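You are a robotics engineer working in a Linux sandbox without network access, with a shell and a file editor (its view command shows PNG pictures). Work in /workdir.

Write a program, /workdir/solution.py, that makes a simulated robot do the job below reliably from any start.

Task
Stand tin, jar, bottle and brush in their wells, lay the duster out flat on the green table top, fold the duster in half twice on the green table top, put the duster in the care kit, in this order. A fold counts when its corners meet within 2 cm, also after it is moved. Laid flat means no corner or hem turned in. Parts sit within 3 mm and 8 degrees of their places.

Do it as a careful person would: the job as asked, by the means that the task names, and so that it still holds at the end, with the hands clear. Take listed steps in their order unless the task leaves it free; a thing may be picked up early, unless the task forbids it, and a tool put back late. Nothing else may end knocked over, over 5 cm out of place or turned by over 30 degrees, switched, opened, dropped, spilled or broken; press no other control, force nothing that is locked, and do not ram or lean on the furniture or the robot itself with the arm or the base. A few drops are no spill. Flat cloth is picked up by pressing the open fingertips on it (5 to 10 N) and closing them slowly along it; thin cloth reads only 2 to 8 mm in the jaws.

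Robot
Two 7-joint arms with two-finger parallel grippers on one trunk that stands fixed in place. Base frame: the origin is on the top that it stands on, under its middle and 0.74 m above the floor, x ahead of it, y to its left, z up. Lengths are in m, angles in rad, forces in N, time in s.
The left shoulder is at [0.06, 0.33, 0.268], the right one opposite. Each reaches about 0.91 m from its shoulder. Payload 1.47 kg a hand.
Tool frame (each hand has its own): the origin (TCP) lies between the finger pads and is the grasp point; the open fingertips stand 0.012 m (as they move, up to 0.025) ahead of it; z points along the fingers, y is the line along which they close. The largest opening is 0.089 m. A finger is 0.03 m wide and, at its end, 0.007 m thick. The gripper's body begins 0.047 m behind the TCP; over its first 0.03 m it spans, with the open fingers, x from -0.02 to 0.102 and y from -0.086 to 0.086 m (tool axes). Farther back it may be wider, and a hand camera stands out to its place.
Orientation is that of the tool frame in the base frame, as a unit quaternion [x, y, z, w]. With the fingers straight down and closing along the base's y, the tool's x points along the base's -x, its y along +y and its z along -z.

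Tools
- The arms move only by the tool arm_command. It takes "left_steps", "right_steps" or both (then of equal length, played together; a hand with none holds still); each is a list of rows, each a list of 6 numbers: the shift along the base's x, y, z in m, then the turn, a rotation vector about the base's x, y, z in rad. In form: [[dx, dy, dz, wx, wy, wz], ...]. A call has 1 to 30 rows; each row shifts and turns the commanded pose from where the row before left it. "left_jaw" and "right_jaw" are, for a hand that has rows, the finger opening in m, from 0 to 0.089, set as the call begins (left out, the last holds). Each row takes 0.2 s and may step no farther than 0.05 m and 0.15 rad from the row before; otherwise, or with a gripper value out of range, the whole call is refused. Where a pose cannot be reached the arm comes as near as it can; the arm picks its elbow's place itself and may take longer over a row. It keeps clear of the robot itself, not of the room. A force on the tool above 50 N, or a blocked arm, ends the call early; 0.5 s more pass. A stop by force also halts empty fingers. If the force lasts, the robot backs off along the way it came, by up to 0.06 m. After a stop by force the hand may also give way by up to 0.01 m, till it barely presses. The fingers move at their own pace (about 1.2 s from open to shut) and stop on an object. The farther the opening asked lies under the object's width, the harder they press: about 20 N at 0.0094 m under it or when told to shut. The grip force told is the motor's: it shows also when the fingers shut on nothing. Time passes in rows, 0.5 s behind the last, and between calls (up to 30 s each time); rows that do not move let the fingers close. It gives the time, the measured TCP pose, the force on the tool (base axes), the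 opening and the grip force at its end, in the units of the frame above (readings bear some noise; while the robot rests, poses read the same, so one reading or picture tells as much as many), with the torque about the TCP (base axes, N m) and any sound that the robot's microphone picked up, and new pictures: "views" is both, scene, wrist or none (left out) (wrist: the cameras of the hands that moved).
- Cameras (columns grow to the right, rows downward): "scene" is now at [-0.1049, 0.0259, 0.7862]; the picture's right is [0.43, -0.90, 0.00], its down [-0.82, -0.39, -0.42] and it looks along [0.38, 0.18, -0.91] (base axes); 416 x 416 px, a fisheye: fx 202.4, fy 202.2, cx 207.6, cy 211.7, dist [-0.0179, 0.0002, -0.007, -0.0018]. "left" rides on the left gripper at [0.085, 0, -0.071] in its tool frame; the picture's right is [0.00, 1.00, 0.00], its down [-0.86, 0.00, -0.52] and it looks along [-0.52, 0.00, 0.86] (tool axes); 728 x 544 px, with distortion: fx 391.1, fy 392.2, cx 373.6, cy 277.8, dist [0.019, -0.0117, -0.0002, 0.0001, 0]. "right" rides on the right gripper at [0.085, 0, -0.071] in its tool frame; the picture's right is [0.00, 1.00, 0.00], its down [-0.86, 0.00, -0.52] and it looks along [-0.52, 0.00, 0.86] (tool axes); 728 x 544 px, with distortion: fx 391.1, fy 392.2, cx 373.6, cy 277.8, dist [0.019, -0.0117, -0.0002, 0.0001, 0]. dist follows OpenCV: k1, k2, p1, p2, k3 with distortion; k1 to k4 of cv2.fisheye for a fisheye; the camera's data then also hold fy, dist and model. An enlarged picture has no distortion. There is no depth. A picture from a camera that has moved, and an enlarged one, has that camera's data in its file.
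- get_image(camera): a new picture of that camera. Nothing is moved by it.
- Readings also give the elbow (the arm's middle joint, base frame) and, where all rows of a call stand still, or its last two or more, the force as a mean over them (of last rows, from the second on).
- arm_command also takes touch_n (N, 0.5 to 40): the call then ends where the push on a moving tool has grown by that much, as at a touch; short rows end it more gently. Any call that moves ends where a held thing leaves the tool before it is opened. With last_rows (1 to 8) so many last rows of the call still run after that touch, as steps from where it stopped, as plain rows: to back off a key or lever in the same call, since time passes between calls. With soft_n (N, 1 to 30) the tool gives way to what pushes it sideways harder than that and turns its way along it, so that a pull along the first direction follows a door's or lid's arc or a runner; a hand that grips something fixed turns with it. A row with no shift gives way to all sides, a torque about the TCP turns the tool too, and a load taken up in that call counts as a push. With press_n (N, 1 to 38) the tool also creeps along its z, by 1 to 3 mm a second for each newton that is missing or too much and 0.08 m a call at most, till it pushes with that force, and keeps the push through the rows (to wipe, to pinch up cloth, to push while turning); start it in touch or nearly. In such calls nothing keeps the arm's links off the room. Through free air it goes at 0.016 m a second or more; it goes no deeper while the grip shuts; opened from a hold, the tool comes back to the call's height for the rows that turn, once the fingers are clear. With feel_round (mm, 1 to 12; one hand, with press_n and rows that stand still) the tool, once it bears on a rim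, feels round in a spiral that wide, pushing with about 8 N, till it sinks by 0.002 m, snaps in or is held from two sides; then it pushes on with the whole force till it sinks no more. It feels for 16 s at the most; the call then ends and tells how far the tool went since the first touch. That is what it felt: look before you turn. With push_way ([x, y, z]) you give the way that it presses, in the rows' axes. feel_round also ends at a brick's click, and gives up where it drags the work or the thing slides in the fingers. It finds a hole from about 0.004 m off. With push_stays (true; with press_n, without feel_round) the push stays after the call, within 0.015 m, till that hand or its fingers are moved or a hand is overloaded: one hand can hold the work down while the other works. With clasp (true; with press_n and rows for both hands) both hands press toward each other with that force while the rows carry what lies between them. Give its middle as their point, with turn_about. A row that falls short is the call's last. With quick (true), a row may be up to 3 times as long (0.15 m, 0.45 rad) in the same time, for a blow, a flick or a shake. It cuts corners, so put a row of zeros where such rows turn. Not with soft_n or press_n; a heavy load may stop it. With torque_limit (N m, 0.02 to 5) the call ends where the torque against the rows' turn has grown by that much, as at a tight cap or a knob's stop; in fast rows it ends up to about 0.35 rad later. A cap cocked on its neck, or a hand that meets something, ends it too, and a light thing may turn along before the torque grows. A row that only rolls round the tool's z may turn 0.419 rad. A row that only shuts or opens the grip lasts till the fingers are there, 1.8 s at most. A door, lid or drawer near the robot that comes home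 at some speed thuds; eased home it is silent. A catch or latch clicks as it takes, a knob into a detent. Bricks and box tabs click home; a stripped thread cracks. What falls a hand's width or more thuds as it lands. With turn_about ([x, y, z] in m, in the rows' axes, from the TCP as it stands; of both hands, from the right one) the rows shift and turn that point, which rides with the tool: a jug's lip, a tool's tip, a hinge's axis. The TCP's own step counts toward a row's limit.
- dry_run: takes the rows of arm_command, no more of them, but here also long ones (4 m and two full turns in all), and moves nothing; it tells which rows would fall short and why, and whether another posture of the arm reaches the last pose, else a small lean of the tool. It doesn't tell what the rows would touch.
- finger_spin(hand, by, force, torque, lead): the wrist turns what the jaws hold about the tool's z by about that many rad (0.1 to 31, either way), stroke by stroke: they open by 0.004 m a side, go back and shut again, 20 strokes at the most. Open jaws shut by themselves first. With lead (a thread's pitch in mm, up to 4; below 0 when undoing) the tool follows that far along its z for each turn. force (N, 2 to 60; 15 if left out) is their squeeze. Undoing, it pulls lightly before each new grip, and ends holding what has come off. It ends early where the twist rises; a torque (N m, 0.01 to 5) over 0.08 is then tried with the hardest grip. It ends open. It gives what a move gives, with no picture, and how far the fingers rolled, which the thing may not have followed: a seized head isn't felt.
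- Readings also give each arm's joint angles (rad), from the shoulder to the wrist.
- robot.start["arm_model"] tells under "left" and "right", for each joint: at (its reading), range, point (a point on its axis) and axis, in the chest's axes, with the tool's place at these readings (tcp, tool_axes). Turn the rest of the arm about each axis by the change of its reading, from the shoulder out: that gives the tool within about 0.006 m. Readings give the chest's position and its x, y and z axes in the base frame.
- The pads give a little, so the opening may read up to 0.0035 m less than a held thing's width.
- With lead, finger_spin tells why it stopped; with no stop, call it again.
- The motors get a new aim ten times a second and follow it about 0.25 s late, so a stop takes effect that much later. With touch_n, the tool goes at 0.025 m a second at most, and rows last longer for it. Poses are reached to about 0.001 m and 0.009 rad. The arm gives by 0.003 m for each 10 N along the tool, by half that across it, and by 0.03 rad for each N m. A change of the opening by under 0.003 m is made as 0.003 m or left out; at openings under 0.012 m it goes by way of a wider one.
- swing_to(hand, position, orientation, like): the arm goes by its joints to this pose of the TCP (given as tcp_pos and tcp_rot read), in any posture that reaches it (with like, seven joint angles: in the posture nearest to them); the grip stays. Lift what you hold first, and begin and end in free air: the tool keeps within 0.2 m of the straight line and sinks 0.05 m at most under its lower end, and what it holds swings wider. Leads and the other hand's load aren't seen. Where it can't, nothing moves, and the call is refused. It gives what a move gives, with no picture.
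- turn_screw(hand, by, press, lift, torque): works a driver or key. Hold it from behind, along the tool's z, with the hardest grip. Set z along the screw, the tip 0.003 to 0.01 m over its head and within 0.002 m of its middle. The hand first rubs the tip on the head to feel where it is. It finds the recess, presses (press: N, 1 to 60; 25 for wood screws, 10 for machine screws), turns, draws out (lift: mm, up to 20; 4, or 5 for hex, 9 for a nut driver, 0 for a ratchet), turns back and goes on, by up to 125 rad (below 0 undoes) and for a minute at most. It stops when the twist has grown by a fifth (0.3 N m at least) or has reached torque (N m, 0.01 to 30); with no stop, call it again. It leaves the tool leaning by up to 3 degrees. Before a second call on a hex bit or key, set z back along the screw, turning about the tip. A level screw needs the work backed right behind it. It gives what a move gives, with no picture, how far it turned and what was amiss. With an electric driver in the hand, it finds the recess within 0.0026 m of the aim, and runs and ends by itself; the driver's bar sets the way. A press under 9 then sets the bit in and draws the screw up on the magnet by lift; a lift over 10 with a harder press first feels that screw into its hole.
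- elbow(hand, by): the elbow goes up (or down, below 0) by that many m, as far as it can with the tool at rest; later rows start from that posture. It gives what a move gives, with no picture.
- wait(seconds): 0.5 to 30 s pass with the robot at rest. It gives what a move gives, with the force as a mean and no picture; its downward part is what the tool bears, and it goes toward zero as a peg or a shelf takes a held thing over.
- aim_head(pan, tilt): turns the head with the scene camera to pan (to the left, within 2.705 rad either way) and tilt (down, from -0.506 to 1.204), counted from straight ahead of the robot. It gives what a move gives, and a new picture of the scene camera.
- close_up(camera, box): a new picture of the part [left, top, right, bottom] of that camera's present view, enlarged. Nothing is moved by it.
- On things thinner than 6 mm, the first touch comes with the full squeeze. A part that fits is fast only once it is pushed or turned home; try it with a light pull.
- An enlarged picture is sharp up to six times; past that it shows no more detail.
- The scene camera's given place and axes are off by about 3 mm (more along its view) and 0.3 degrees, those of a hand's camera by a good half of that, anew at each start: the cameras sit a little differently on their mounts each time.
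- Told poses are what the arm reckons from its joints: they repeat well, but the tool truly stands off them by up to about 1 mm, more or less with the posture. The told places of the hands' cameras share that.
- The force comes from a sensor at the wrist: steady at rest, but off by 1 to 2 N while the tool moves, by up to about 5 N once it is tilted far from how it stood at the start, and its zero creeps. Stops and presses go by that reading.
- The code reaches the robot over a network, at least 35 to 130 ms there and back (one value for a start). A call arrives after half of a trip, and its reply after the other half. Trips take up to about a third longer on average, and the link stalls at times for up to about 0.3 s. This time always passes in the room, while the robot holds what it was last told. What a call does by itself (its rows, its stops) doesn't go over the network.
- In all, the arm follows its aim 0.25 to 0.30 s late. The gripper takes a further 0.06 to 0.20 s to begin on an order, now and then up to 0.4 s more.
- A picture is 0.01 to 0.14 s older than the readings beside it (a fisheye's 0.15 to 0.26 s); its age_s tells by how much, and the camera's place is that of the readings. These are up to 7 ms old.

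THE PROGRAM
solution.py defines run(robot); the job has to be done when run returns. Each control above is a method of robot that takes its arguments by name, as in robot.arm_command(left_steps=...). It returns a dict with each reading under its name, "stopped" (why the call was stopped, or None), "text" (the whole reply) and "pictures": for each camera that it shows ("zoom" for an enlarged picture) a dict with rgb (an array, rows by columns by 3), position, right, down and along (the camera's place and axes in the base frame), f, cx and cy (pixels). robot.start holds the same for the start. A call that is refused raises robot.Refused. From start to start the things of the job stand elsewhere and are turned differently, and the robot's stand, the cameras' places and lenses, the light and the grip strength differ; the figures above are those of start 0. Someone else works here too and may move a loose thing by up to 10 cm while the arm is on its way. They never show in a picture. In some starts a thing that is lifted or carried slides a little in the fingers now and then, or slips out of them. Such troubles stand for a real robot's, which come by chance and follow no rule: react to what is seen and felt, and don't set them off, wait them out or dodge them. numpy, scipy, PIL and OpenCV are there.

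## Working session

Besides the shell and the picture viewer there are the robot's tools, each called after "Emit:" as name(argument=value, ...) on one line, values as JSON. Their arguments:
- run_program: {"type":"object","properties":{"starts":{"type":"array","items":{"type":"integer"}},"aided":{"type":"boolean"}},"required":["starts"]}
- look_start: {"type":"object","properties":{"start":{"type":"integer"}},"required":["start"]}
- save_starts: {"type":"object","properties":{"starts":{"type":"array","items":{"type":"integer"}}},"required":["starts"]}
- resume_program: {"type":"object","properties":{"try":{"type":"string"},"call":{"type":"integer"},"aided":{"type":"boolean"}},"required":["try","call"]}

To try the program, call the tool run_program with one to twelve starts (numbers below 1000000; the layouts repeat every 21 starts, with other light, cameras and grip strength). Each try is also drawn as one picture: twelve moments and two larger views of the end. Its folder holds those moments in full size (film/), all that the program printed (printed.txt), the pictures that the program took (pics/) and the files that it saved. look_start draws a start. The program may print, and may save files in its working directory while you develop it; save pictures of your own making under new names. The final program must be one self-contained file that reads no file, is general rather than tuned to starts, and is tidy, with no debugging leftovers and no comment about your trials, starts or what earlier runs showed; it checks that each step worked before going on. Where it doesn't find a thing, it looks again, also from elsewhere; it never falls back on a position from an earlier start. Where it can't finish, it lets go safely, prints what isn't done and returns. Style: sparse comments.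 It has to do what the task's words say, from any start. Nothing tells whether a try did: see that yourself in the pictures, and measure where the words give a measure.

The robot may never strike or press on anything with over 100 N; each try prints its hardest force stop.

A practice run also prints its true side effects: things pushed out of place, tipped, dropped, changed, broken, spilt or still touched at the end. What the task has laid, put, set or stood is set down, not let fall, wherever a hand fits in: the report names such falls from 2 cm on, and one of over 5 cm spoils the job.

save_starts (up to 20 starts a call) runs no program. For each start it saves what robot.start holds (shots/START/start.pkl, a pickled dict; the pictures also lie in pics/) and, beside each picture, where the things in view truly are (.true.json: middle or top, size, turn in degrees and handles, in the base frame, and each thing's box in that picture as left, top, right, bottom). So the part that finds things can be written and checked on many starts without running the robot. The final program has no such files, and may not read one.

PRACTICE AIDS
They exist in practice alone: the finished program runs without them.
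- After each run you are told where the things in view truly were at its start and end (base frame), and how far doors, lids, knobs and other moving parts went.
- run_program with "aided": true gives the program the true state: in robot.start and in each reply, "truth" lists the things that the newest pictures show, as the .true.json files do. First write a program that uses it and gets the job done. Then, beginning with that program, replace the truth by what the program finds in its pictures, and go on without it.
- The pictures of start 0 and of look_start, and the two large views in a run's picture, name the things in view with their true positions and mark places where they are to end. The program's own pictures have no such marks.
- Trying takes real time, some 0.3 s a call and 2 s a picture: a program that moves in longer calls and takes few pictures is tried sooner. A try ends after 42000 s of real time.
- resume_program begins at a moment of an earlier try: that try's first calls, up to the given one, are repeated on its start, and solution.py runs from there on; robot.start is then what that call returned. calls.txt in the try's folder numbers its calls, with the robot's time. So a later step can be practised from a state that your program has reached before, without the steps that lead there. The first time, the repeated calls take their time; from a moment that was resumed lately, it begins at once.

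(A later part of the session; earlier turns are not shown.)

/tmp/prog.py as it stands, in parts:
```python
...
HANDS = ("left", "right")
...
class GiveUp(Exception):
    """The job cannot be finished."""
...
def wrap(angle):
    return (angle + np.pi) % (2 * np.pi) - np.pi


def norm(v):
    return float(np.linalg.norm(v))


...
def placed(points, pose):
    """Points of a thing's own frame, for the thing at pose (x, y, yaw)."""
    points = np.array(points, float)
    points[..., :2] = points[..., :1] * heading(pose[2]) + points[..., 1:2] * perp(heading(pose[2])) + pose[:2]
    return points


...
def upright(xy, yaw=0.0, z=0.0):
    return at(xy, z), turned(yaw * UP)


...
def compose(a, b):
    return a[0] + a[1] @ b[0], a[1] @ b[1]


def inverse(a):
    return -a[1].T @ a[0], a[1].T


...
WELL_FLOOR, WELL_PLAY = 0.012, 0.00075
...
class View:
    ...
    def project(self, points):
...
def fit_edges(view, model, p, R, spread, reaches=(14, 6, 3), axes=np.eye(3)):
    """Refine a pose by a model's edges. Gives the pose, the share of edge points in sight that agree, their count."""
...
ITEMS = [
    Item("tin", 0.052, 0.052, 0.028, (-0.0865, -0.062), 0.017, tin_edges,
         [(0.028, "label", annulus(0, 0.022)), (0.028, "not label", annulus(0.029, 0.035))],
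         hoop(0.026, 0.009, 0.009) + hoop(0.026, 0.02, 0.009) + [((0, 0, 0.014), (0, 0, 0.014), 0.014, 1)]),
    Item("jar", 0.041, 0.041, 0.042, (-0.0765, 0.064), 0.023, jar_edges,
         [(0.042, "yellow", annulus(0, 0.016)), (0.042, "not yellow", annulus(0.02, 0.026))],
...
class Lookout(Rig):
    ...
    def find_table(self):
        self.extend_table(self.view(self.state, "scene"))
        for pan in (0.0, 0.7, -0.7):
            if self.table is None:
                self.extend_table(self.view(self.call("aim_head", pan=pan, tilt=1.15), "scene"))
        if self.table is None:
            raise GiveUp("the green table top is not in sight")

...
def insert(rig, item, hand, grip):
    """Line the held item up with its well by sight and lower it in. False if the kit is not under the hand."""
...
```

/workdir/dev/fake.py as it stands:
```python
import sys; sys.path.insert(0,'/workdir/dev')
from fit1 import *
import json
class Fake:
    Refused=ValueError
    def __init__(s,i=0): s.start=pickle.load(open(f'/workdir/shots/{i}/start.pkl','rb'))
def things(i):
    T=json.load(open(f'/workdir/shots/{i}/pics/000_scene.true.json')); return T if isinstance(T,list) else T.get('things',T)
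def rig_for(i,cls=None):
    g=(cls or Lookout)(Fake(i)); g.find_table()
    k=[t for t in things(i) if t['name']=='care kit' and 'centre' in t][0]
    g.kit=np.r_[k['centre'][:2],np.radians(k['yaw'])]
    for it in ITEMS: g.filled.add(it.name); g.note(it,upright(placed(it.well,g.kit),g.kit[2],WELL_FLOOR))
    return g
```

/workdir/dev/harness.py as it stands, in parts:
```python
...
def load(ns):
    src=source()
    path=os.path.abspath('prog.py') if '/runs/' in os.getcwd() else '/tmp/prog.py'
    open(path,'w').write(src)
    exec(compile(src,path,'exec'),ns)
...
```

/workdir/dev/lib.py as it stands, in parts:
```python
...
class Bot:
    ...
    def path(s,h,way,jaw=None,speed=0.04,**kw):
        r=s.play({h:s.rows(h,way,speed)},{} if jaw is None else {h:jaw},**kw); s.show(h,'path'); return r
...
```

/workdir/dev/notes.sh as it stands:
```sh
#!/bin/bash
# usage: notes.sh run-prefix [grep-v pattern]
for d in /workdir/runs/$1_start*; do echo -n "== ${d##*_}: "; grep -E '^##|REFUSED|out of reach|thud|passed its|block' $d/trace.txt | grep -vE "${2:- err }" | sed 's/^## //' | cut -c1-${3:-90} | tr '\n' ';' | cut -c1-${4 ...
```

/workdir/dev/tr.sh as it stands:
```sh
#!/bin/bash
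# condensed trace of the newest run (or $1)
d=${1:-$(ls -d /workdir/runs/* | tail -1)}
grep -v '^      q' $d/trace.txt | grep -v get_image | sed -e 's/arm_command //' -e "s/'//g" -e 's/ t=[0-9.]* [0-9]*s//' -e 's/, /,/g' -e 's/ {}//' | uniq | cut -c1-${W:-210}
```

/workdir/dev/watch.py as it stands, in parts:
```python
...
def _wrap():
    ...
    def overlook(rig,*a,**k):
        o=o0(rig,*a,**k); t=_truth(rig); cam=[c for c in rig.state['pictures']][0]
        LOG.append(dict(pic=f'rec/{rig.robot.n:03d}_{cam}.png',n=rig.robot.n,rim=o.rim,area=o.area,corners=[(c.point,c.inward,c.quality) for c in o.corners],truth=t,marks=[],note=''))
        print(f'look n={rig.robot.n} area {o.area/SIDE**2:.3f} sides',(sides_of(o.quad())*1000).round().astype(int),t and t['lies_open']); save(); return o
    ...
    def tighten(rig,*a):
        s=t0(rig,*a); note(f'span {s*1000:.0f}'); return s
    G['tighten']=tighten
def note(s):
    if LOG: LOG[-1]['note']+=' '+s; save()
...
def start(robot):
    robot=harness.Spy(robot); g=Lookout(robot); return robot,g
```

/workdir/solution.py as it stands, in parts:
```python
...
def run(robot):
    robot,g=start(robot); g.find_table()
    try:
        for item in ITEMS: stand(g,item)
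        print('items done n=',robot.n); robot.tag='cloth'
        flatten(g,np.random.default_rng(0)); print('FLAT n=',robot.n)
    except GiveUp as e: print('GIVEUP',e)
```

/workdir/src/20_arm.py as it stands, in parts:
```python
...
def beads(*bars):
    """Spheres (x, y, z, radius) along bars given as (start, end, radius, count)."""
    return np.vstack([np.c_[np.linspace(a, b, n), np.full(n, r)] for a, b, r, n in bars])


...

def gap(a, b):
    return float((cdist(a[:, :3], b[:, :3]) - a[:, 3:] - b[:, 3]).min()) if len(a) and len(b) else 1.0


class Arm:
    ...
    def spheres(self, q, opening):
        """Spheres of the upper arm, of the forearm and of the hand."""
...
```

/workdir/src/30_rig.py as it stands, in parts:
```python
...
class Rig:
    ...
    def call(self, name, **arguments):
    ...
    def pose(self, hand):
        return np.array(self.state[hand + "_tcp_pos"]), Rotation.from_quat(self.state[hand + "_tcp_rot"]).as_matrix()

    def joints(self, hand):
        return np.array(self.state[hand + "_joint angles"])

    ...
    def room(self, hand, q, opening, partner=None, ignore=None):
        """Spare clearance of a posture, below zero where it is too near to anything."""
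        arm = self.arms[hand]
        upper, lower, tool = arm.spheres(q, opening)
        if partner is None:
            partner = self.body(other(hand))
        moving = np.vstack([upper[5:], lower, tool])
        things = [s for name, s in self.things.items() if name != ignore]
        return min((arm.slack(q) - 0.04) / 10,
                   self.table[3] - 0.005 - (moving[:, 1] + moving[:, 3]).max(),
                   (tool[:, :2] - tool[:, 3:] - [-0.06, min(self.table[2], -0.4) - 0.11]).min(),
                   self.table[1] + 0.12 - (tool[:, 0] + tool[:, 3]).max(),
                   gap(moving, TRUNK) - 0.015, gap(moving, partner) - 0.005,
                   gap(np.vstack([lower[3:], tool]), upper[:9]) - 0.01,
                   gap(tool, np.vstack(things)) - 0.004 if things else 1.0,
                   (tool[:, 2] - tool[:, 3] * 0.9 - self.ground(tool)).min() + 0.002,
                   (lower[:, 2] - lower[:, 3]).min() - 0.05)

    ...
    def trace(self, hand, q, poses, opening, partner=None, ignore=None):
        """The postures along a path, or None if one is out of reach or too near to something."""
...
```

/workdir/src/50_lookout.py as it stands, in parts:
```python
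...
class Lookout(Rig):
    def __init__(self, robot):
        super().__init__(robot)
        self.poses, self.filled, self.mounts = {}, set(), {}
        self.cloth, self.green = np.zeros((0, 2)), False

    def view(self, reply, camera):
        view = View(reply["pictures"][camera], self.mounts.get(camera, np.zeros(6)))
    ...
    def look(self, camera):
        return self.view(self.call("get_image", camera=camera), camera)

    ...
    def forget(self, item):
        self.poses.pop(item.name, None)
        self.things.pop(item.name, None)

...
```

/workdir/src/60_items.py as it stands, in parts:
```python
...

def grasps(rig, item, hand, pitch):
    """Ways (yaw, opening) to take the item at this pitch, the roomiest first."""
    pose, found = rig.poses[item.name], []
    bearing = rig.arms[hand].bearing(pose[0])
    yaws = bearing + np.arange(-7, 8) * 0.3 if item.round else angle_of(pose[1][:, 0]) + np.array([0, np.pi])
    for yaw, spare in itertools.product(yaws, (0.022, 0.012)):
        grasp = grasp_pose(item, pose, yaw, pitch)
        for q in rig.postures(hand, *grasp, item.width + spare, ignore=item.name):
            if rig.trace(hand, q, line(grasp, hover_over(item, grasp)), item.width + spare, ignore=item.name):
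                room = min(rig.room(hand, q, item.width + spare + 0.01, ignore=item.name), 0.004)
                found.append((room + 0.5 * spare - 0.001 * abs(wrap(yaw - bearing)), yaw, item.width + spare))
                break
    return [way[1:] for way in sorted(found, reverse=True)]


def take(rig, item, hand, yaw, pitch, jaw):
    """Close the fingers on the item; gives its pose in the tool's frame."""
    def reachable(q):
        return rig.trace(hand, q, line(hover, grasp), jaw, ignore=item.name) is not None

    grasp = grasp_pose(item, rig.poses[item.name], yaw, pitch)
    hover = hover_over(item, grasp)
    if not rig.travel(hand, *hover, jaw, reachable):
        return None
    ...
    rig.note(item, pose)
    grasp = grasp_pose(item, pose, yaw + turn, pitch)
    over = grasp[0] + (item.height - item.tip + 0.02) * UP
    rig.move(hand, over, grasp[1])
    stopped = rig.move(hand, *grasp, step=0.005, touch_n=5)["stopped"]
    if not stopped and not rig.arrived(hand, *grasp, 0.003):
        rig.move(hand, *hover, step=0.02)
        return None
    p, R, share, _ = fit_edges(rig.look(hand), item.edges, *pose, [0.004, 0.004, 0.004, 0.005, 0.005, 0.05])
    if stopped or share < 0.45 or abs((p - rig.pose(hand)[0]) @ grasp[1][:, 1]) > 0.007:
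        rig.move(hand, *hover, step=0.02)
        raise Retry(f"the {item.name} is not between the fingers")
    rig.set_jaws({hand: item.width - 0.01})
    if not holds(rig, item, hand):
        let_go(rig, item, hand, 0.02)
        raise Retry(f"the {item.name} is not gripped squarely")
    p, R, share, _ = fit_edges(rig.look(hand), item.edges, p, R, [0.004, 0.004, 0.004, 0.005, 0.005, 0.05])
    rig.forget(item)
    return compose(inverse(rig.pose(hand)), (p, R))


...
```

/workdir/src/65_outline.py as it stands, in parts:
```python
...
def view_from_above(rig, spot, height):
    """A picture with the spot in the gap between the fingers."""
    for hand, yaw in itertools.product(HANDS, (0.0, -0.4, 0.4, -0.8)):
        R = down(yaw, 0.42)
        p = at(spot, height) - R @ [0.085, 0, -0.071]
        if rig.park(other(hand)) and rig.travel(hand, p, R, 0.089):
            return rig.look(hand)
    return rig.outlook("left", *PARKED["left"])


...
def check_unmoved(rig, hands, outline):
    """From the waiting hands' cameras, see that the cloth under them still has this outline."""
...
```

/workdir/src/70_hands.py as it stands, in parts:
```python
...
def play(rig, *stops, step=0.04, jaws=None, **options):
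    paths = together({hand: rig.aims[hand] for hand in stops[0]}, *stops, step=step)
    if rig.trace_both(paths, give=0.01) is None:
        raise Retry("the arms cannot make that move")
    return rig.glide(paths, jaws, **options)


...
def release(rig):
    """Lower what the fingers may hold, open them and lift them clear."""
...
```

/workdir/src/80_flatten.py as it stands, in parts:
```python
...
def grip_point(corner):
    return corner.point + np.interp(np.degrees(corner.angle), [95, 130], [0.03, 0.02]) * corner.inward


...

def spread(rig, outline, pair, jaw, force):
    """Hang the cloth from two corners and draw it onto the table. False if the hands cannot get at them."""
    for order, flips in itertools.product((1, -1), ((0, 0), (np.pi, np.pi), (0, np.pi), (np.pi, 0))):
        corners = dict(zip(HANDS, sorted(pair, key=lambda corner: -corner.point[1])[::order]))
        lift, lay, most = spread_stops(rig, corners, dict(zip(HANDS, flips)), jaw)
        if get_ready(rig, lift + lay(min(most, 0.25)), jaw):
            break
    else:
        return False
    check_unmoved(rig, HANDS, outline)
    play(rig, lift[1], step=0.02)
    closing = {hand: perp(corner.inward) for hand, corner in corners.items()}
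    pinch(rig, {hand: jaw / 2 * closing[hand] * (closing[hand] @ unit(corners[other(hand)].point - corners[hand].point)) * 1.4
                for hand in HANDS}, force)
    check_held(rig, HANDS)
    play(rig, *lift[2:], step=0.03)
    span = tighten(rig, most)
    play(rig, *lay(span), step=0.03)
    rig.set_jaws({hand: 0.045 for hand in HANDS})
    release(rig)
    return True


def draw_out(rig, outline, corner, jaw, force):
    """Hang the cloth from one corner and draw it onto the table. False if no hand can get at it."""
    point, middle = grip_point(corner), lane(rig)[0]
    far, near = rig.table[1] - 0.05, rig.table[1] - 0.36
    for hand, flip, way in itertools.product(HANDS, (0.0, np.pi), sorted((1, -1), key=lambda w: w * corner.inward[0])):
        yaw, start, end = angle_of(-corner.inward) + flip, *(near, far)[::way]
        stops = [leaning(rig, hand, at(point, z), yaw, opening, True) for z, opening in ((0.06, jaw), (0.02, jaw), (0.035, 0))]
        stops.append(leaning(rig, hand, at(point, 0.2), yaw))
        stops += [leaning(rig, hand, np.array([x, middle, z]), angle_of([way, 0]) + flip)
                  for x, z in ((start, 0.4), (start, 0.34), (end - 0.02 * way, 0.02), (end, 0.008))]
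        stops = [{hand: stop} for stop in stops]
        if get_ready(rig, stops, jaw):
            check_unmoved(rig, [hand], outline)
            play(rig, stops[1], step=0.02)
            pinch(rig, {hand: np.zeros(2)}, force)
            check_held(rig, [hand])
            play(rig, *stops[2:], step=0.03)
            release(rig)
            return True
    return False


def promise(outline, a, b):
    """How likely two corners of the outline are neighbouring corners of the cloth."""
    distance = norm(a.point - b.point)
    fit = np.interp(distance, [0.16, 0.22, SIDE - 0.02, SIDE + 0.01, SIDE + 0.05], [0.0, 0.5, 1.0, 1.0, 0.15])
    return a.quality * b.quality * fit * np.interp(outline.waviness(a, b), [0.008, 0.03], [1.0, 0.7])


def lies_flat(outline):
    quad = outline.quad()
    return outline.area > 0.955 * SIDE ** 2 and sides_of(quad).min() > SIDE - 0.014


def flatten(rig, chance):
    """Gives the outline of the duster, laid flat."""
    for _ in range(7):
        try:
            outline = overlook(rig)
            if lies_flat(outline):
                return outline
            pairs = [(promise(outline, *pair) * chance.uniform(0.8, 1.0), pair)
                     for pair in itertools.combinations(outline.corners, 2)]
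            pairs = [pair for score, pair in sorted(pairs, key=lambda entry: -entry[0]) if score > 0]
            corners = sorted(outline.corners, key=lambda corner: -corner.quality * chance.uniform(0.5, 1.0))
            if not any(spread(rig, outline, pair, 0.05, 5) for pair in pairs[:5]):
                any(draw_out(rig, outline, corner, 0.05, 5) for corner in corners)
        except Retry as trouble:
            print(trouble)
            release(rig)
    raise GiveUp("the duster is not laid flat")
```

Emit:
run_program(starts=[0,1,2,3], aided=true)

```text
start 0: the program ran to its end; ended at 352 s after 206 calls; force stops 0; side effects: none; picture: runs/044_start0/film.png
truly, at the start (base frame, m): care kit middle [0.475, -0.272, 0.015], turned 90.0 degrees; horsehair brush middle [0.245, -0.115, 0.018], turned 24.0 degrees; balm tin middle [0.222, 0.001, 0.014], turned -157.0 degrees; wax jar middle [0.261, -0.302, 0.021], turned -78.0 degrees; lotion bottle middle [0.315, -0.152, 0.042], turned -2.0 degrees; duster middle [0.33, 0.166, 0.022], its own corners [[0.363, 0.05, 0.003], [0.333, 0.152, 0.001], [0.224, 0.227, 0.001], [0.368, 0.131, 0.039]], 19% lying open; green table top top [0.25, 0.012, 0.0], turned 0.0 degrees; care kit top [0.475, -0.221, 0.005], turned 90.0 degrees
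truly, at the end (base frame, m): care kit middle [0.475, -0.272, 0.015], turned 90.0 degrees; wax jar middle [0.411, -0.348, 0.033], turned -86.0 degrees; lotion bottle middle [0.409, -0.395, 0.054], turned -126.0 degrees; duster middle [0.33, 0.166, 0.022], its own corners [[0.363, 0.05, 0.003], [0.333, 0.152, 0.001], [0.224, 0.227, 0.001], [0.368, 0.131, 0.039]], 19% lying open; green table top top [0.25, 0.012, 0.0], turned 0.0 degrees

start 1: the program ran to its end; ended at 782 s after 477 calls; force stops 0; side effects: none; picture: runs/044_start1/film.png
truly, at the start (base frame, m): care kit middle [0.402, -0.195, 0.015], turned 93.0 degrees; horsehair brush middle [0.241, -0.336, 0.018], turned 10.0 degrees; balm tin middle [0.185, -0.089, 0.014], turned 56.0 degrees; wax jar middle [0.176, -0.27, 0.021], turned 160.0 degrees; lotion bottle middle [0.192, -0.184, 0.042], turned -40.0 degrees; duster middle [0.291, 0.143, 0.018], its own corners [[0.34, 0.034, 0.001], [0.328, 0.132, 0.005], [0.19, 0.223, 0.001], [0.312, 0.133, 0.045]], 19% lying open; green table top top [0.2, 0.062, 0.0], turned 0.0 degrees; care kit top [0.399, -0.145, 0.005], turned 93.0 degrees
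truly, at the end (base frame, m): care kit middle [0.402, -0.195, 0.015], turned 93.0 degrees; horsehair brush middle [0.406, -0.293, 0.03], turned -177.0 degrees; balm tin middle [0.468, -0.278, 0.026], turned -4.0 degrees; wax jar middle [0.343, -0.275, 0.033], turned 136.0 degrees; lotion bottle middle [0.344, -0.322, 0.054], turned -174.0 degrees; duster middle [0.438, 0.148, 0.009], its own corners [[0.287, 0.052, 0.003], [0.497, -0.001, 0.01], [0.44, 0.256, 0.011], [0.4, 0.228, 0.003]], 48% lying open; green table top top [0.2, 0.062, 0.0], turned 0.0 degrees; care kit top [0.399, -0.145, 0.005], turned 93.0 degrees

start 2: the program ran to its end; ended at 165 s after 108 calls; force stops 0; side effects: none; picture: runs/044_start2/film.png
truly, at the start (base frame, m): care kit middle [0.446, -0.211, 0.015], turned 89.0 degrees; horsehair brush middle [0.196, -0.072, 0.018], turned -155.0 degrees; balm tin middle [0.058, -0.196, 0.014], turned 173.0 degrees; wax jar middle [0.232, -0.367, 0.021], turned 79.0 degrees; lotion bottle middle [0.296, -0.381, 0.042], turned 95.0 degrees; duster middle [0.375, 0.19, 0.02], its own corners [[0.407, 0.06, 0.001], [0.388, 0.19, 0.001], [0.276, 0.295, 0.001], [0.43, 0.174, 0.021]], 20% lying open; green table top top [0.25, 0.012, 0.0], turned 0.0 degrees; care kit top [0.447, -0.161, 0.005], turned 89.0 degrees
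truly, at the end (base frame, m): care kit middle [0.446, -0.211, 0.015], turned 89.0 degrees; horsehair brush middle [0.196, -0.072, 0.018], turned -155.0 degrees; balm tin middle [0.506, -0.299, 0.026], turned 80.0 degrees; wax jar middle [0.232, -0.367, 0.021], turned 79.0 degrees; lotion bottle middle [0.296, -0.381, 0.042], turned 95.0 degrees; duster middle [0.375, 0.19, 0.02], its own corners [[0.407, 0.06, 0.001], [0.388, 0.19, 0.001], [0.276, 0.295, 0.001], [0.43, 0.174, 0.021]], 20% lying open; green table top top [0.25, 0.012, 0.0], turned 0.0 degrees; care kit top [0.447, -0.161, 0.005], turned 89.0 degrees

start 3: the program ran to its end; ended at 469 s after 254 calls; force stops 0; side effects: none; picture: runs/044_start3/film.png
truly, at the start (base frame, m): care kit middle [0.478, -0.285, 0.015], turned 89.0 degrees; horsehair brush middle [0.211, -0.127, 0.018], turned -79.0 degrees; balm tin middle [0.377, -0.03, 0.014], turned -121.0 degrees; lotion bottle middle [0.291, -0.199, 0.042], turned 61.0 degrees; duster middle [0.306, 0.143, 0.02], its own corners [[0.325, 0.021, 0.005], [0.303, 0.137, 0.001], [0.211, 0.233, 0.001], [0.363, 0.126, 0.019]], 19% lying open; green table top top [0.25, 0.012, 0.0], turned 0.0 degrees; care kit top [0.479, -0.235, 0.005], turned 89.0 degrees
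truly, at the end (base frame, m): care kit middle [0.478, -0.285, 0.015], turned 89.0 degrees; horsehair brush middle [0.476, -0.384, 0.03], turned -1.0 degrees; wax jar middle [0.414, -0.361, 0.033], turned 135.0 degrees; lotion bottle middle [0.411, -0.408, 0.054], turned -59.0 degrees; duster middle [0.306, 0.143, 0.02], its own corners [[0.325, 0.021, 0.005], [0.303, 0.137, 0.001], [0.211, 0.233, 0.001], [0.363, 0.126, 0.019]], 19% lying open; green table top top [0.25, 0.012, 0.0], turned 0.0 degrees
```

```bash
cd /workdir && dev/notes.sh 044 " err |depth|mount" 70 700; python3 dev/lshow.py 7 200 044_start1 044_start0::2 044_start3::1
```

```text
== start0: took tin right 1.12 0.0 0.074;took jar right 0.14 -0.15 0.063;took bottle right 0.61 0.0 0.056;took brush right 1.98 0.0 0.056;items done n= 92;look n=95 area 0.183 sides [ 99 222  27 187] 0.19;the duster has moved;look n=106 area 0.180 sides [ 98 222  17 197] 0.19;the duster has moved;look n=168 area 0.180 sides [ 98 221  21 194] 0.19;the duster has moved;look n=176 area 0.181 sides [ 98 220  16 198] 0.19;the duster has moved;look n=184 area 0.181 sides [ 99 221  27 188] 0.19;the duster has moved;look n=192 area 0.181 sides [ 97 223  21 194] 0.19;the duster has moved;look n=200 area 0.181 sides [100 221  21 193] 0.19;the duster has moved;GIVEUP the duster is not laid flat;

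== start1: took tin right 1.1 0.0 0.074;the jar is not between the fingers;took jar right 0.44 -0.15 0.063;took bottle right 0.84 -0.15 0.056;took brush right 4.89 -0.45 0.056;took brush right 0.93 0.0 0.056;items done n= 130;look n=133 area 0.199 sides [ 84 203  53 263] 0.19;   REFUSED swing_to it found no way there; nothing moved;   REFUSED swing_to it found no way there; nothing moved;      > right hand out of reach, approached as far as the arm can: row;      > right hand out of reach, approached as far as the arm can: row;   REFUSED swing_to it found no way there; nothing moved;   REFUSED swing_to it found no way there; nothing moved;      > right hand out of reach, approached as far as the arm ca

== start2: took tin right 1.59 -0.45 0.074;took tin right 0.69 0.0 0.074;the jar is not between the fingers;the jar is not between the fingers;the jar is not between the fingers;the jar is not between the fingers;the jar is not between the fingers;the jar is not between the fingers;the jar is not between the fingers;the jar is not between the fingers;GIVEUP the jar is not in its well;

== start3: took tin right 0.76 0.0 0.074;took jar right -0.27 -0.15 0.063;took bottle right 0.51 0.0 0.056;the brush is not between the fingers;took brush right 0.17 -0.15 0.056;items done n= 113;look n=116 area 0.176 sides [102 234   4 200] 0.19;the duster has moved;look n=129 area 0.181 sides [105 235   4 198] 0.19;the duster has moved;look n=145 area 0.181 sides [102 235   4 200] 0.19;the duster has moved;look n=161 area 0.180 sides [103 235   7 197] 0.19;      > right hand out of reach, approached as far as the arm can: row;   REFUSED swing_to it found no way there; nothing moved;   REFUSED swing_to it found no way there; nothing moved;      > right hand out of reach, approached as far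 as the arm c
```

View /workdir/viz/m.png

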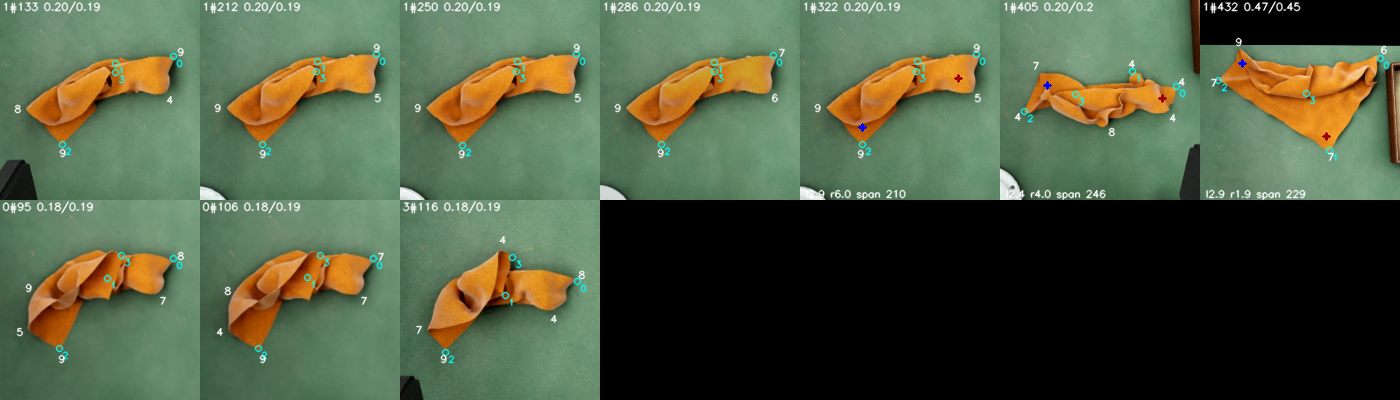

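```bash
cd /workdir && W=170 dev/tr.sh runs/044_start2 | grep -B4 -m2 'not between' ; echo; grep -B3 -A1 -m2 'out of reach' runs/044_start1/trace.txt | cut -c1-330; grep -B3 -m1 'not between' runs/044_start2/trace.txt | cut -c1-100
```

```text
[47] {right_jaw: 0.063} R n=10 p=[0.2369,-0.369,0.1204] F=[0.1,-0.1,0.2] o=0.0632/0.1
[49] R n=1 p=[0.2364,-0.3684,0.0848] F=[0.2,0.0,0.2] o=0.0632/0.0
[50] {touch_n: 5} R n=8 p=[0.2353,-0.3684,0.0456] F=[0.4,-0.5,0.3] o=0.0632/0.1
[52] R n=4 p=[0.2374,-0.3687,0.1212] F=[0.0,-0.2,0.2] o=0.0632/0.1
## the jar is not between the fingers
--
[55] {right_jaw: 0.063} R n=10 p=[0.2366,-0.3704,0.1208] F=[0.3,-0.2,0.4] o=0.0632/0.0
[57] R n=1 p=[0.2362,-0.3693,0.0845] F=[0.1,-0.2,0.2] o=0.0632/0.1
[58] {touch_n: 5} R n=8 p=[0.2356,-0.3696,0.0455] F=[0.2,-0.3,0.3] o=0.0632/0.1
[60] R n=4 p=[0.2369,-0.3702,0.1208] F=[0.1,-0.3,-0.1] o=0.0632/0.0
## the jar is not between the fingers

[138 t=213.8 253s] swing_to {} R n=0 p=[0.3193, 0.0594, 0.3201] F=[0.0, -0.1, 0.0] o=0.0379/0.1
      qr [-0.52, -0.276, 1.344, 1.817, 0.271, 1.393, 1.709]
[139 t=214.8 254s] arm_command {'right_jaw': 0.05} R n=6 p=[0.319, 0.0589, 0.273] F=[0.0, -0.2, 0.0] o=0.0499/0.0
      > right hand out of reach, approached as far as the arm can: row 2 (row 2: the arm would meet the other arm; short by 0.032 m and 0.0 rad)
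      qr [-0.532, -0.276, 1.388, 1.943, 0.281, 1.26, 1.702]
[140 t=215.8 255s] arm_command {} R n=15 p=[0.3147, 0.0528, 0.2717] F=[-0.3, -0.2, 0.2] o=0.0499/0.0
      > right hand out of reach, approached as far as the arm can: row 2 (row 2: the arm would meet the other arm; short by 0.007 m and 0.122 rad)
      qr [-0.445, -0.276, 1.304, 1.972, 0.283, 1.255, 1.574]
[51 t=None 92s] get_image {'camera': 'right'}
[52 t=79.7 93s] arm_command {} R n=4 p=[0.2374, -0.3687, 0.1212] F=[0.0, -0.2, 0.2] o=0.0632/0.1
      qr [0.291, -0.96, -0.564, 2.985, -0.449, 1.232, 0.387]
## the jar is not between the fingers
```

```bash
cd /workdir && cat > /tmp/t3.py <<'E'
import sys,re,glob; sys.path.insert(0,'/workdir/dev')
from fake import *
for i in (1,3):
    g=rig_for(i); L=open(f'runs/044_start{i}/trace.txt').read().split('\n'); q={}; o={'left':0.089,'right':0.089}; flag=False; out=[]
    for l in L:
        for h in HANDS:
            m=re.search(h[0].upper()+r' n=\d+ p=\[.*?\] F=\[.*?\] o=([0-9.]+)',l)
            if m: o[h]=float(m.group(1))
        if l.startswith('['): flag=False
        if 'meet the other arm' in l: flag=True
        if l.startswith('      q') and 'None' not in l:
            q['left' if l[7]=='l' else 'right']=np.array(eval(l[9:]))
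            if len(q)==2:
                a,b=(g.arms[h].spheres(q[h],o[h]) for h in HANDS)
                G=np.array([[gap(x,y) for y in b] for x in a]); k=np.unravel_index(G.argmin(),G.shape)
                if flag or G.min()<0.035: out.append(f"{'X' if flag else ''}{G.min()*1000:.0f}({k[0]}{k[1]})")
    print(i,' '.join(sorted(set(out))))
p,st,tag=harness.rec('runs/044_start2/rec/051_right.png'); cv2.imwrite('viz/m.png',cv2.resize(p['rgb'][...,::-1],None,fx=0.6,fy=0.6,interpolation=cv2.INTER_AREA))
v=View(p); it=ITEMS[1]
for d in (0,0.002,-0.002):
    r=fit_edges(v,it.edges,*upright([0.232+d,-0.367]),[0.004,0.004,0.004,0.005,0.005,0.05]); print(r[0],r[2:])
E
python3 /tmp/t3.py
```

```text
1 -3(22) -40(02) 10(11) 11(11) 13(11) 13(22) 14(22) 15(22) 17(11) 18(11) 18(22) 19(11) 23(11) 23(22) 24(11) 25(11) 27(22) 28(12) 29(12) 29(22) 31(12) 33(22) 35(11) 4(22) 9(11) X11(22) X17(12) X18(12) X19(12) X20(12) X21(12) X22(12) X23(12) X24(12) X25(12) X31(12)
3 11(22) 27(12) 28(11) 29(11) 30(11) 33(11) 34(11) 6(22) 7(22) X27(12)
[ 0.232 -0.367  0.   ] (0.0, 0)
[ 0.234 -0.367  0.   ] (0.0, 0)
[ 0.23  -0.367  0.   ] (0.0, 0)
```

View /workdir/viz/m.png

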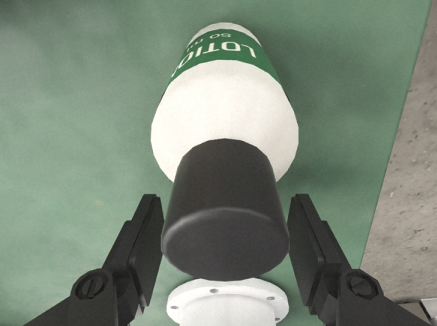

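```bash
cd /workdir && python3 - <<'E'
p='src/30_rig.py'; s=open(p).read()
s=s.replace("gap(moving, partner) - 0.005,","gap(moving, partner) - 0.01,\n                   gap(tool, partner[:ARM_BEADS]) - 0.035, gap(moving[:-len(tool)], partner[ARM_BEADS:]) - 0.035,")
open(p,'w').write(s)
p='src/20_arm.py'; s=open(p).read()
s=s.replace("\n\n\ndef gap(a, b)","\nARM_BEADS = 27\nLENS = np.array([0.085, 0.0, -0.071])\n\n\ndef gap(a, b)")
open(p,'w').write(s)
p='src/65_outline.py'; s=open(p).read()
s=s.replace("R @ [0.085, 0, -0.071]","R @ LENS"); open(p,'w').write(s)
p='src/60_items.py'; s=open(p).read()
s=s.replace('''def grasps(rig''','''def hidden(rig, item, grasp):
    """Whether another thing stands between the hand's camera and the item."""
    sight_line = beads((grasp[0] + grasp[1] @ LENS, rig.poses[item.name][0] + item.height * UP, 0.012, 8))
    return any(gap(sight_line, spheres) < 0 for name, spheres in rig.things.items() if name != item.name)


def grasps(rig''')
s=s.replace("found.append((room + 0.5 * spare - 0.001 * abs(wrap(yaw - bearing)), yaw, item.width + spare))",
"cost = 0.001 * abs(wrap(yaw - bearing)) + 0.008 * hidden(rig, item, grasp) + rig.chance.uniform(0, 0.001)\n                found.append((room + 0.5 * spare - cost, yaw, item.width + spare))")
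s=s.replace('''    p, R, share, _ = fit_edges(rig.look(hand), item.edges, *pose, [0.004, 0.004, 0.004, 0.005, 0.005, 0.05])
    if stopped or share < 0.45 or abs((p - rig.pose(hand)[0]) @ grasp[1][:, 1]) > 0.007:
''','''    seen = follow_item(rig, item, hand, pose) or hidden(rig, item, grasp) and pose
    if stopped or not seen or abs((seen[0] - rig.pose(hand)[0]) @ grasp[1][:, 1]) > 0.007:
''')
s=s.replace('''    p, R, share, _ = fit_edges(rig.look(hand), item.edges, p, R, [0.004, 0.004, 0.004, 0.005, 0.005, 0.05])
    rig.forget(item)
    return compose(inverse(rig.pose(hand)), (p, R))
''','''    seen = follow_item(rig, item, hand, seen) or seen
    rig.forget(item)
    return compose(inverse(rig.pose(hand)), seen)
''')
s=s.replace('''def take(rig''','''def follow_item(rig, item, hand, pose):
    p, R, share, _ = fit_edges(rig.look(hand), item.edges, *pose, [0.004, 0.004, 0.004, 0.005, 0.005, 0.05])
    return (p, R) if share > 0.45 else None


def take(rig''')
open(p,'w').write(s)
p='src/50_lookout.py'; s=open(p).read()
s=s.replace("        self.cloth, self.green = np.zeros((0, 2)), False\n","        self.cloth, self.green = np.zeros((0, 2)), False\n        self.chance = np.random.default_rng()\n")
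open(p,'w').write(s)
p='src/80_flatten.py'; s=open(p).read()
s=s.replace("    check_unmoved(rig, HANDS, outline)\n","").replace("            check_unmoved(rig, [hand], outline)\n","")
s=s.replace("def spread(rig, outline, pair","def spread(rig, pair").replace("def draw_out(rig, outline, corner","def draw_out(rig, corner").replace("spread(rig, outline, pair","spread(rig, pair").replace("draw_out(rig, outline, corner","draw_out(rig, corner")
s=s.replace("def flatten(rig, chance)","def flatten(rig)").replace(" chance."," rig.chance.")
open(p,'w').write(s)
E
sed -i 's/default_rng()/default_rng(0)/' src/50_lookout.py; sed -i 's/flatten(g,np.random.default_rng(0))/flatten(g)/' solution.py
python3 -c "
import sys; sys.path.insert(0,'dev')
from fake import *
g=rig_for(0); print([len(x) for x in g.arms['left'].spheres(g.joints('left'),0.05)])"
W=150 dev/tr.sh runs/044_start1 | tail -22; tail -22 runs/044_start1/calls.txt | head -3; ls runs/044_start1/film
```

```text
[15, 12, 28]
## look n=432 area 0.468 sides [277 227 300  80] 0.45
[433] {left_jaw: 0.05} L n=9 p=[0.4812,0.2559,0.1611] F=[-0.1,-0.2,0.2] o=0.0496/0.0
[434] elbow {by: -0.0304} L n=0 p=[0.4814,0.256,0.1613] F=[0.0,0.1,0.0] o=0.0496/0.0
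[435] L n=3 p=[0.5069,0.2698,0.0824] F=[0.4,0.1,0.4] o=0.0496/0.1
[436] {right_jaw: 0.05} R n=15 p=[0.3491,0.0899,0.0832] F=[-0.3,0.5,0.1] o=0.0499/0.1
      cloth [[0.516,-0.026,0.001],[0.318,0.084,0.001],[0.469,0.322,0.004],[0.441,0.133,0.001]] open 0.45 top 0.038
[439] L n=3 p=[0.5068,0.2694,0.0419] F=[0.3,0.3,-0.2] o=0.0496/0.0 R n=3 p=[0.3483,0.0897,0.0425] F=[-0.1,0.2,-0.2] o=0.0499/0.1
[440] {touch_n: 1.2} L n=14 p=[0.5074,0.2695,0.0247] F=[-0.1,0.4,1.1] o=0.0496/0.0
      > stopped in row 8 (left hand): touch
[441] {touch_n: 1.2} R n=14 p=[0.349,0.0901,0.0244] F=[-0.4,0.2,0.6] o=0.0499/0.3
      > stopped in row 8 (right hand): touch
[442] {press_n: 5,push_way: [0,0,-1]} L n=3 p=[0.508,0.27,0.0245] F=[0.2,0.4,4.5] o=0.0499/0.8 R n=3 p=[0.3489,0.0902,0.0241] F=[-0.1,-1.0,5.4] o=0.05
[443] {left_jaw: 0.0,right_jaw: 0.0,press_n: 5,push_way: [0,0,-1]} L n=8 p=[0.5118,0.2528,0.0264] F=[0.1,0.2,4.8] o=0.0029/5.4 R n=8 p=[0.3454,0.1077,
[444] L n=23 p=[0.2107,0.2388,0.3222] F=[0.0,0.0,0.4] o=0.0029/4.9 R n=23 p=[0.2045,0.0215,0.3215] F=[0.0,0.2,0.0] o=0.0019/28.2
[445] L n=1 p=[0.2113,0.2433,0.322] F=[0.2,-0.4,-0.1] o=0.0029/5.2 R n=1 p=[0.2042,0.0175,0.3214] F=[-0.4,1.2,0.0] o=0.0019/27.7
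[446] L n=1 p=[0.211,0.2482,0.3218] F=[-0.1,-1.4,0.1] o=0.0032/6.2 R n=1 p=[0.204,0.0122,0.3216] F=[-0.6,1.8,-0.3] o=0.0019/28.2
[447] L n=1 p=[0.211,0.2421,0.3217] F=[0.2,0.0,0.2] o=0.0029/5.2 R n=1 p=[0.2045,0.0176,0.3215] F=[0.1,0.6,0.2] o=0.0019/27.8
[448] L n=15 p=[0.496,0.2472,0.0299] F=[-0.3,-0.7,3.6] o=0.0029/5.6 R n=15 p=[0.4956,0.0186,0.0324] F=[-0.9,1.1,3.4] o=0.0019/27.9
[449] {left_jaw: 0.045,right_jaw: 0.045} L n=1 p=[0.4956,0.2473,0.0294] F=[0.4,0.3,0.1] o=0.0451/0.1 R n=1 p=[0.4954,0.0179,0.0305] F=[-0.4,0.4,-0.2] 
[450] L n=4 p=[0.4954,0.2473,0.1241] F=[0.4,0.5,0.1] o=0.0451/0.1
[451] R n=4 p=[0.4951,0.0173,0.1244] F=[0.0,0.3,-0.1] o=0.0451/0.1
## GIVEUP the duster is not laid flat
430 744.4 s arm_command
431 747.0 s arm_command
432 747.1 s get_image
00_0s.png
01_39s.png
02_62s.png
03_100s.png
04_147s.png
05_184s.png
06_260s.png
07_325s.png
08_454s.png
09_629s.png
10_701s.png
11_782s.png
```

```bash
cd /workdir && cp solution.py dev/full.py && cat >> dev/watch.py <<'E'
def resumed(robot):
    """A rig for a resumed try, with the items in their wells."""
    import json
    robot,g=start(robot); robot.tag='cloth'; i=int(os.getcwd().split('start')[-1])%21
    f=pickle.load(open(f'/workdir/shots/{i}/start.pkl','rb')); st=g.state; g.state=f; g.find_table(); g.state=st
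    T=json.load(open(f'/workdir/shots/{i}/pics/000_scene.true.json')); T=T if isinstance(T,list) else T.get('things',T)
    k=[t for t in T if t['name']=='care kit' and 'centre' in t][0]; g.kit=np.r_[k['centre'][:2],np.radians(k['yaw'])]
    for it in ITEMS: g.filled.add(it.name); g.note(it,upright(placed(it.well,g.kit),g.kit[2],WELL_FLOOR))
    return robot,g
def snap(g,*cams):
    keep=g.state.get('pictures')
    for c in cams: g.call('get_image',camera=c)
    g.state['pictures']=keep
def zoom(g,pt,half=45):
    v=g.look('scene'); u=v.project(np.array(pt)); g.call('close_up',camera='scene',box=[int(u[0]-half),int(u[1]-half),int(u[0]+half),int(u[1]+half)])
E
cat > solution.py <<'E'
import sys; sys.path.insert(0,'/workdir/dev')
import harness; harness.load(globals()); exec(open('/workdir/dev/watch.py').read())
def run(robot):
    robot,g=resumed(robot); snap(g,'left','right'); zoom(g,[0.21,0.13,0.17],60)
    now={h:g.aims[h] for h in HANDS}
    play(g,{h:(now[h][0]+[0.2,0,0.04],now[h][1]) for h in HANDS}); zoom(g,[0.41,0.13,0.2],55)
E
```

```text
(no output)
```

Emit:
resume_program(try="044_start1", call=447, aided=true)

```text
start 1: the program ran to its end; ended at 750 s after 7 calls; force stops 2, the hardest at 59 N; side effects: care cloth is still touched; picture: runs/045_start1/film.png
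truly, at the start (base frame, m): care kit middle [0.402, -0.195, 0.015], turned 93.0 degrees; horsehair brush middle [0.241, -0.336, 0.018], turned 10.0 degrees; balm tin middle [0.185, -0.089, 0.014], turned 56.0 degrees; wax jar middle [0.176, -0.27, 0.021], turned 160.0 degrees; lotion bottle middle [0.192, -0.184, 0.042], turned -40.0 degrees; duster middle [0.291, 0.143, 0.018], its own corners [[0.34, 0.034, 0.001], [0.328, 0.132, 0.005], [0.19, 0.223, 0.001], [0.312, 0.133, 0.045]], 19% lying open; green table top top [0.2, 0.062, 0.0], turned 0.0 degrees; care kit top [0.399, -0.145, 0.005], turned 93.0 degrees
truly, at the end (base frame, m): care kit middle [0.402, -0.195, 0.015], turned 93.0 degrees; horsehair brush middle [0.406, -0.293, 0.03], turned -177.0 degrees; balm tin middle [0.468, -0.278, 0.026], turned -4.0 degrees; wax jar middle [0.343, -0.275, 0.033], turned 136.0 degrees; lotion bottle middle [0.344, -0.322, 0.054], turned -174.0 degrees; duster middle [0.386, 0.222, 0.325], its own corners [[0.396, 0.175, 0.174], [0.359, 0.213, 0.328], [0.343, 0.236, 0.319], [0.341, 0.185, 0.336]], 10% lying open; green table top top [0.2, 0.062, 0.0], turned 0.0 degrees; care kit top [0.399, -0.145, 0.005], turned 93.0 degrees
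```

```bash
cd /workdir && cat runs/045_start1/printed.txt | head; cut -c1-260 runs/045_start1/trace.txt | grep -v '^      q' | head -20; tail -4 runs/045_start1/calls.txt; ls runs/045_start1/rec runs/045_start1/film; grep -n -i 'stop\|force' runs/045_start1/calls.txt | head
```

```text
[1 t=None 2s] get_image {'camera': 'left'}
      cloth [[0.192, 0.176, 0.134], [0.158, 0.213, 0.287], [0.151, 0.227, 0.285], [0.134, 0.197, 0.298]] open 0.09 top 0.349 {}
[2 t=None 3s] get_image {'camera': 'right'}
      cloth [[0.19, 0.176, 0.134], [0.158, 0.213, 0.287], [0.151, 0.227, 0.285], [0.134, 0.197, 0.298]] open 0.1 top 0.349 {}
[3 t=None 4s] get_image {'camera': 'scene'}
      cloth [[0.192, 0.176, 0.134], [0.158, 0.213, 0.287], [0.151, 0.227, 0.285], [0.134, 0.197, 0.298]] open 0.09 top 0.349 {}
[4 t=None 5s] close_up {'camera': 'scene'}
      cloth [[0.193, 0.176, 0.134], [0.158, 0.213, 0.287], [0.151, 0.227, 0.285], [0.134, 0.197, 0.298]] open 0.1 top 0.349 {}
[5 t=749.9 22s] arm_command {} L n=6 p=[0.4117, 0.2435, 0.3683] F=[-0.1, 0.3, 0.2] o=0.0043/27.2 R n=6 p=[0.4037, 0.0178, 0.3608] F=[-0.2, 0.5, -0.1] o=0.0/19.9
[6 t=None 23s] get_image {'camera': 'scene'}
      cloth [[0.395, 0.173, 0.175], [0.359, 0.212, 0.328], [0.343, 0.236, 0.319], [0.34, 0.185, 0.336]] open 0.1 top 0.389 {}
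[7 t=None 24s] close_up {'camera': 'scene'}
      cloth [[0.396, 0.174, 0.175], [0.359, 0.212, 0.328], [0.343, 0.236, 0.319], [0.341, 0.185, 0.336]] open 0.1 top 0.389 {}
451 747.3 s close_up
452 749.9 s arm_command
453 750.0 s get_image
454 750.1 s close_up
runs/045_start1/film:
00_0s.png
01_39s.png
02_62s.png
03_100s.png
04_147s.png
05_209s.png
06_262s.png
07_371s.png
08_512s.png
09_672s.png
10_746s.png
11_750s.png

runs/045_start1/rec:
001_left.pkl
001_left.png
002_right.pkl
002_right.png
003_scene.pkl
003_scene.png
004_zoom.pkl
004_zoom.png
006_scene.pkl
006_scene.png
007_zoom.pkl
007_zoom.png
```

View /workdir/runs/045_start1/film.png

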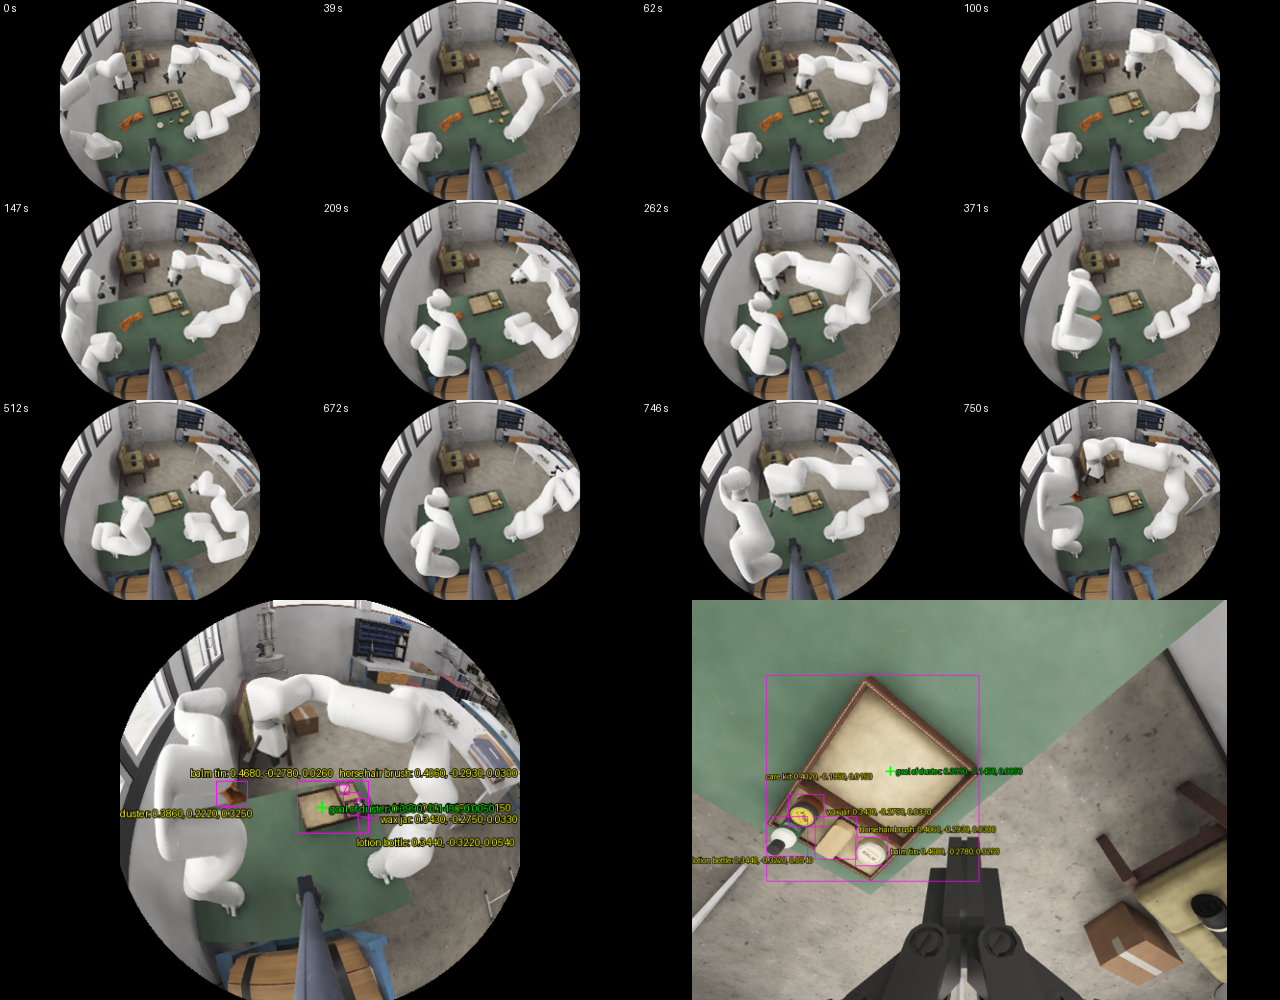

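```bash
cd /workdir && python3 - <<'E'
p='src/80_flatten.py'; s=open(p).read()
s=s.replace("[95, 130], [0.03, 0.02]","[95, 130], [0.025, 0.018]")
s=s.replace("play(rig, lift[1], step=0.02)","play(rig, lift[1], step=0.01, touch_n=6)").replace("play(rig, stops[1], step=0.02)","play(rig, stops[1], step=0.01, touch_n=6)")
i=s.index('def flatten')
s=s[:i]+'''def flatten(rig):
    """Gives the outline of the duster, laid flat."""
    best, stalls, jaw = 0.0, 0, 0.04
    for _ in range(8):
        try:
            outline = overlook(rig)
            if lies_flat(outline):
                return outline
            share = outline.area / SIDE ** 2
            best, stalls = (share, 0) if share > best + 0.05 else (best, stalls + 1)
            pairs = [(promise(outline, *pair) * rig.chance.uniform(0.8, 1.0), pair)
                     for pair in itertools.combinations(outline.corners, 2)]
            pairs = [pair for score, pair in sorted(pairs, key=lambda entry: -entry[0]) if score > 0]
            corners = sorted(outline.corners, key=lambda corner: -corner.quality * norm(corner.point - outline.centre)
                             * rig.chance.uniform(0.8, 1.0))
            if share < 0.27 or stalls > 2 and share < 0.7 or not any(spread(rig, pair, jaw, 5) for pair in pairs[:5]):
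                any(draw_out(rig, corner, jaw, 5) for corner in corners)
                best = 0.0
            jaw = 0.04
        except Retry as trouble:
            print(trouble)
            release(rig)
            jaw = min(jaw + 0.012, 0.065)
    raise GiveUp("the duster is not laid flat")


'''
open(p,'w').write(s)
p='dev/watch.py'; s=open(p).read()
s=s.replace("s=t0(rig,*a); note(f'span {s*1000:.0f}'); return s","s=t0(rig,*a); note(f's{s*1000:.0f}'); snap(rig,'left','right'); return s")
open(p,'w').write(s)
E
cp dev/full.py solution.py
```

```text
(no output)
```

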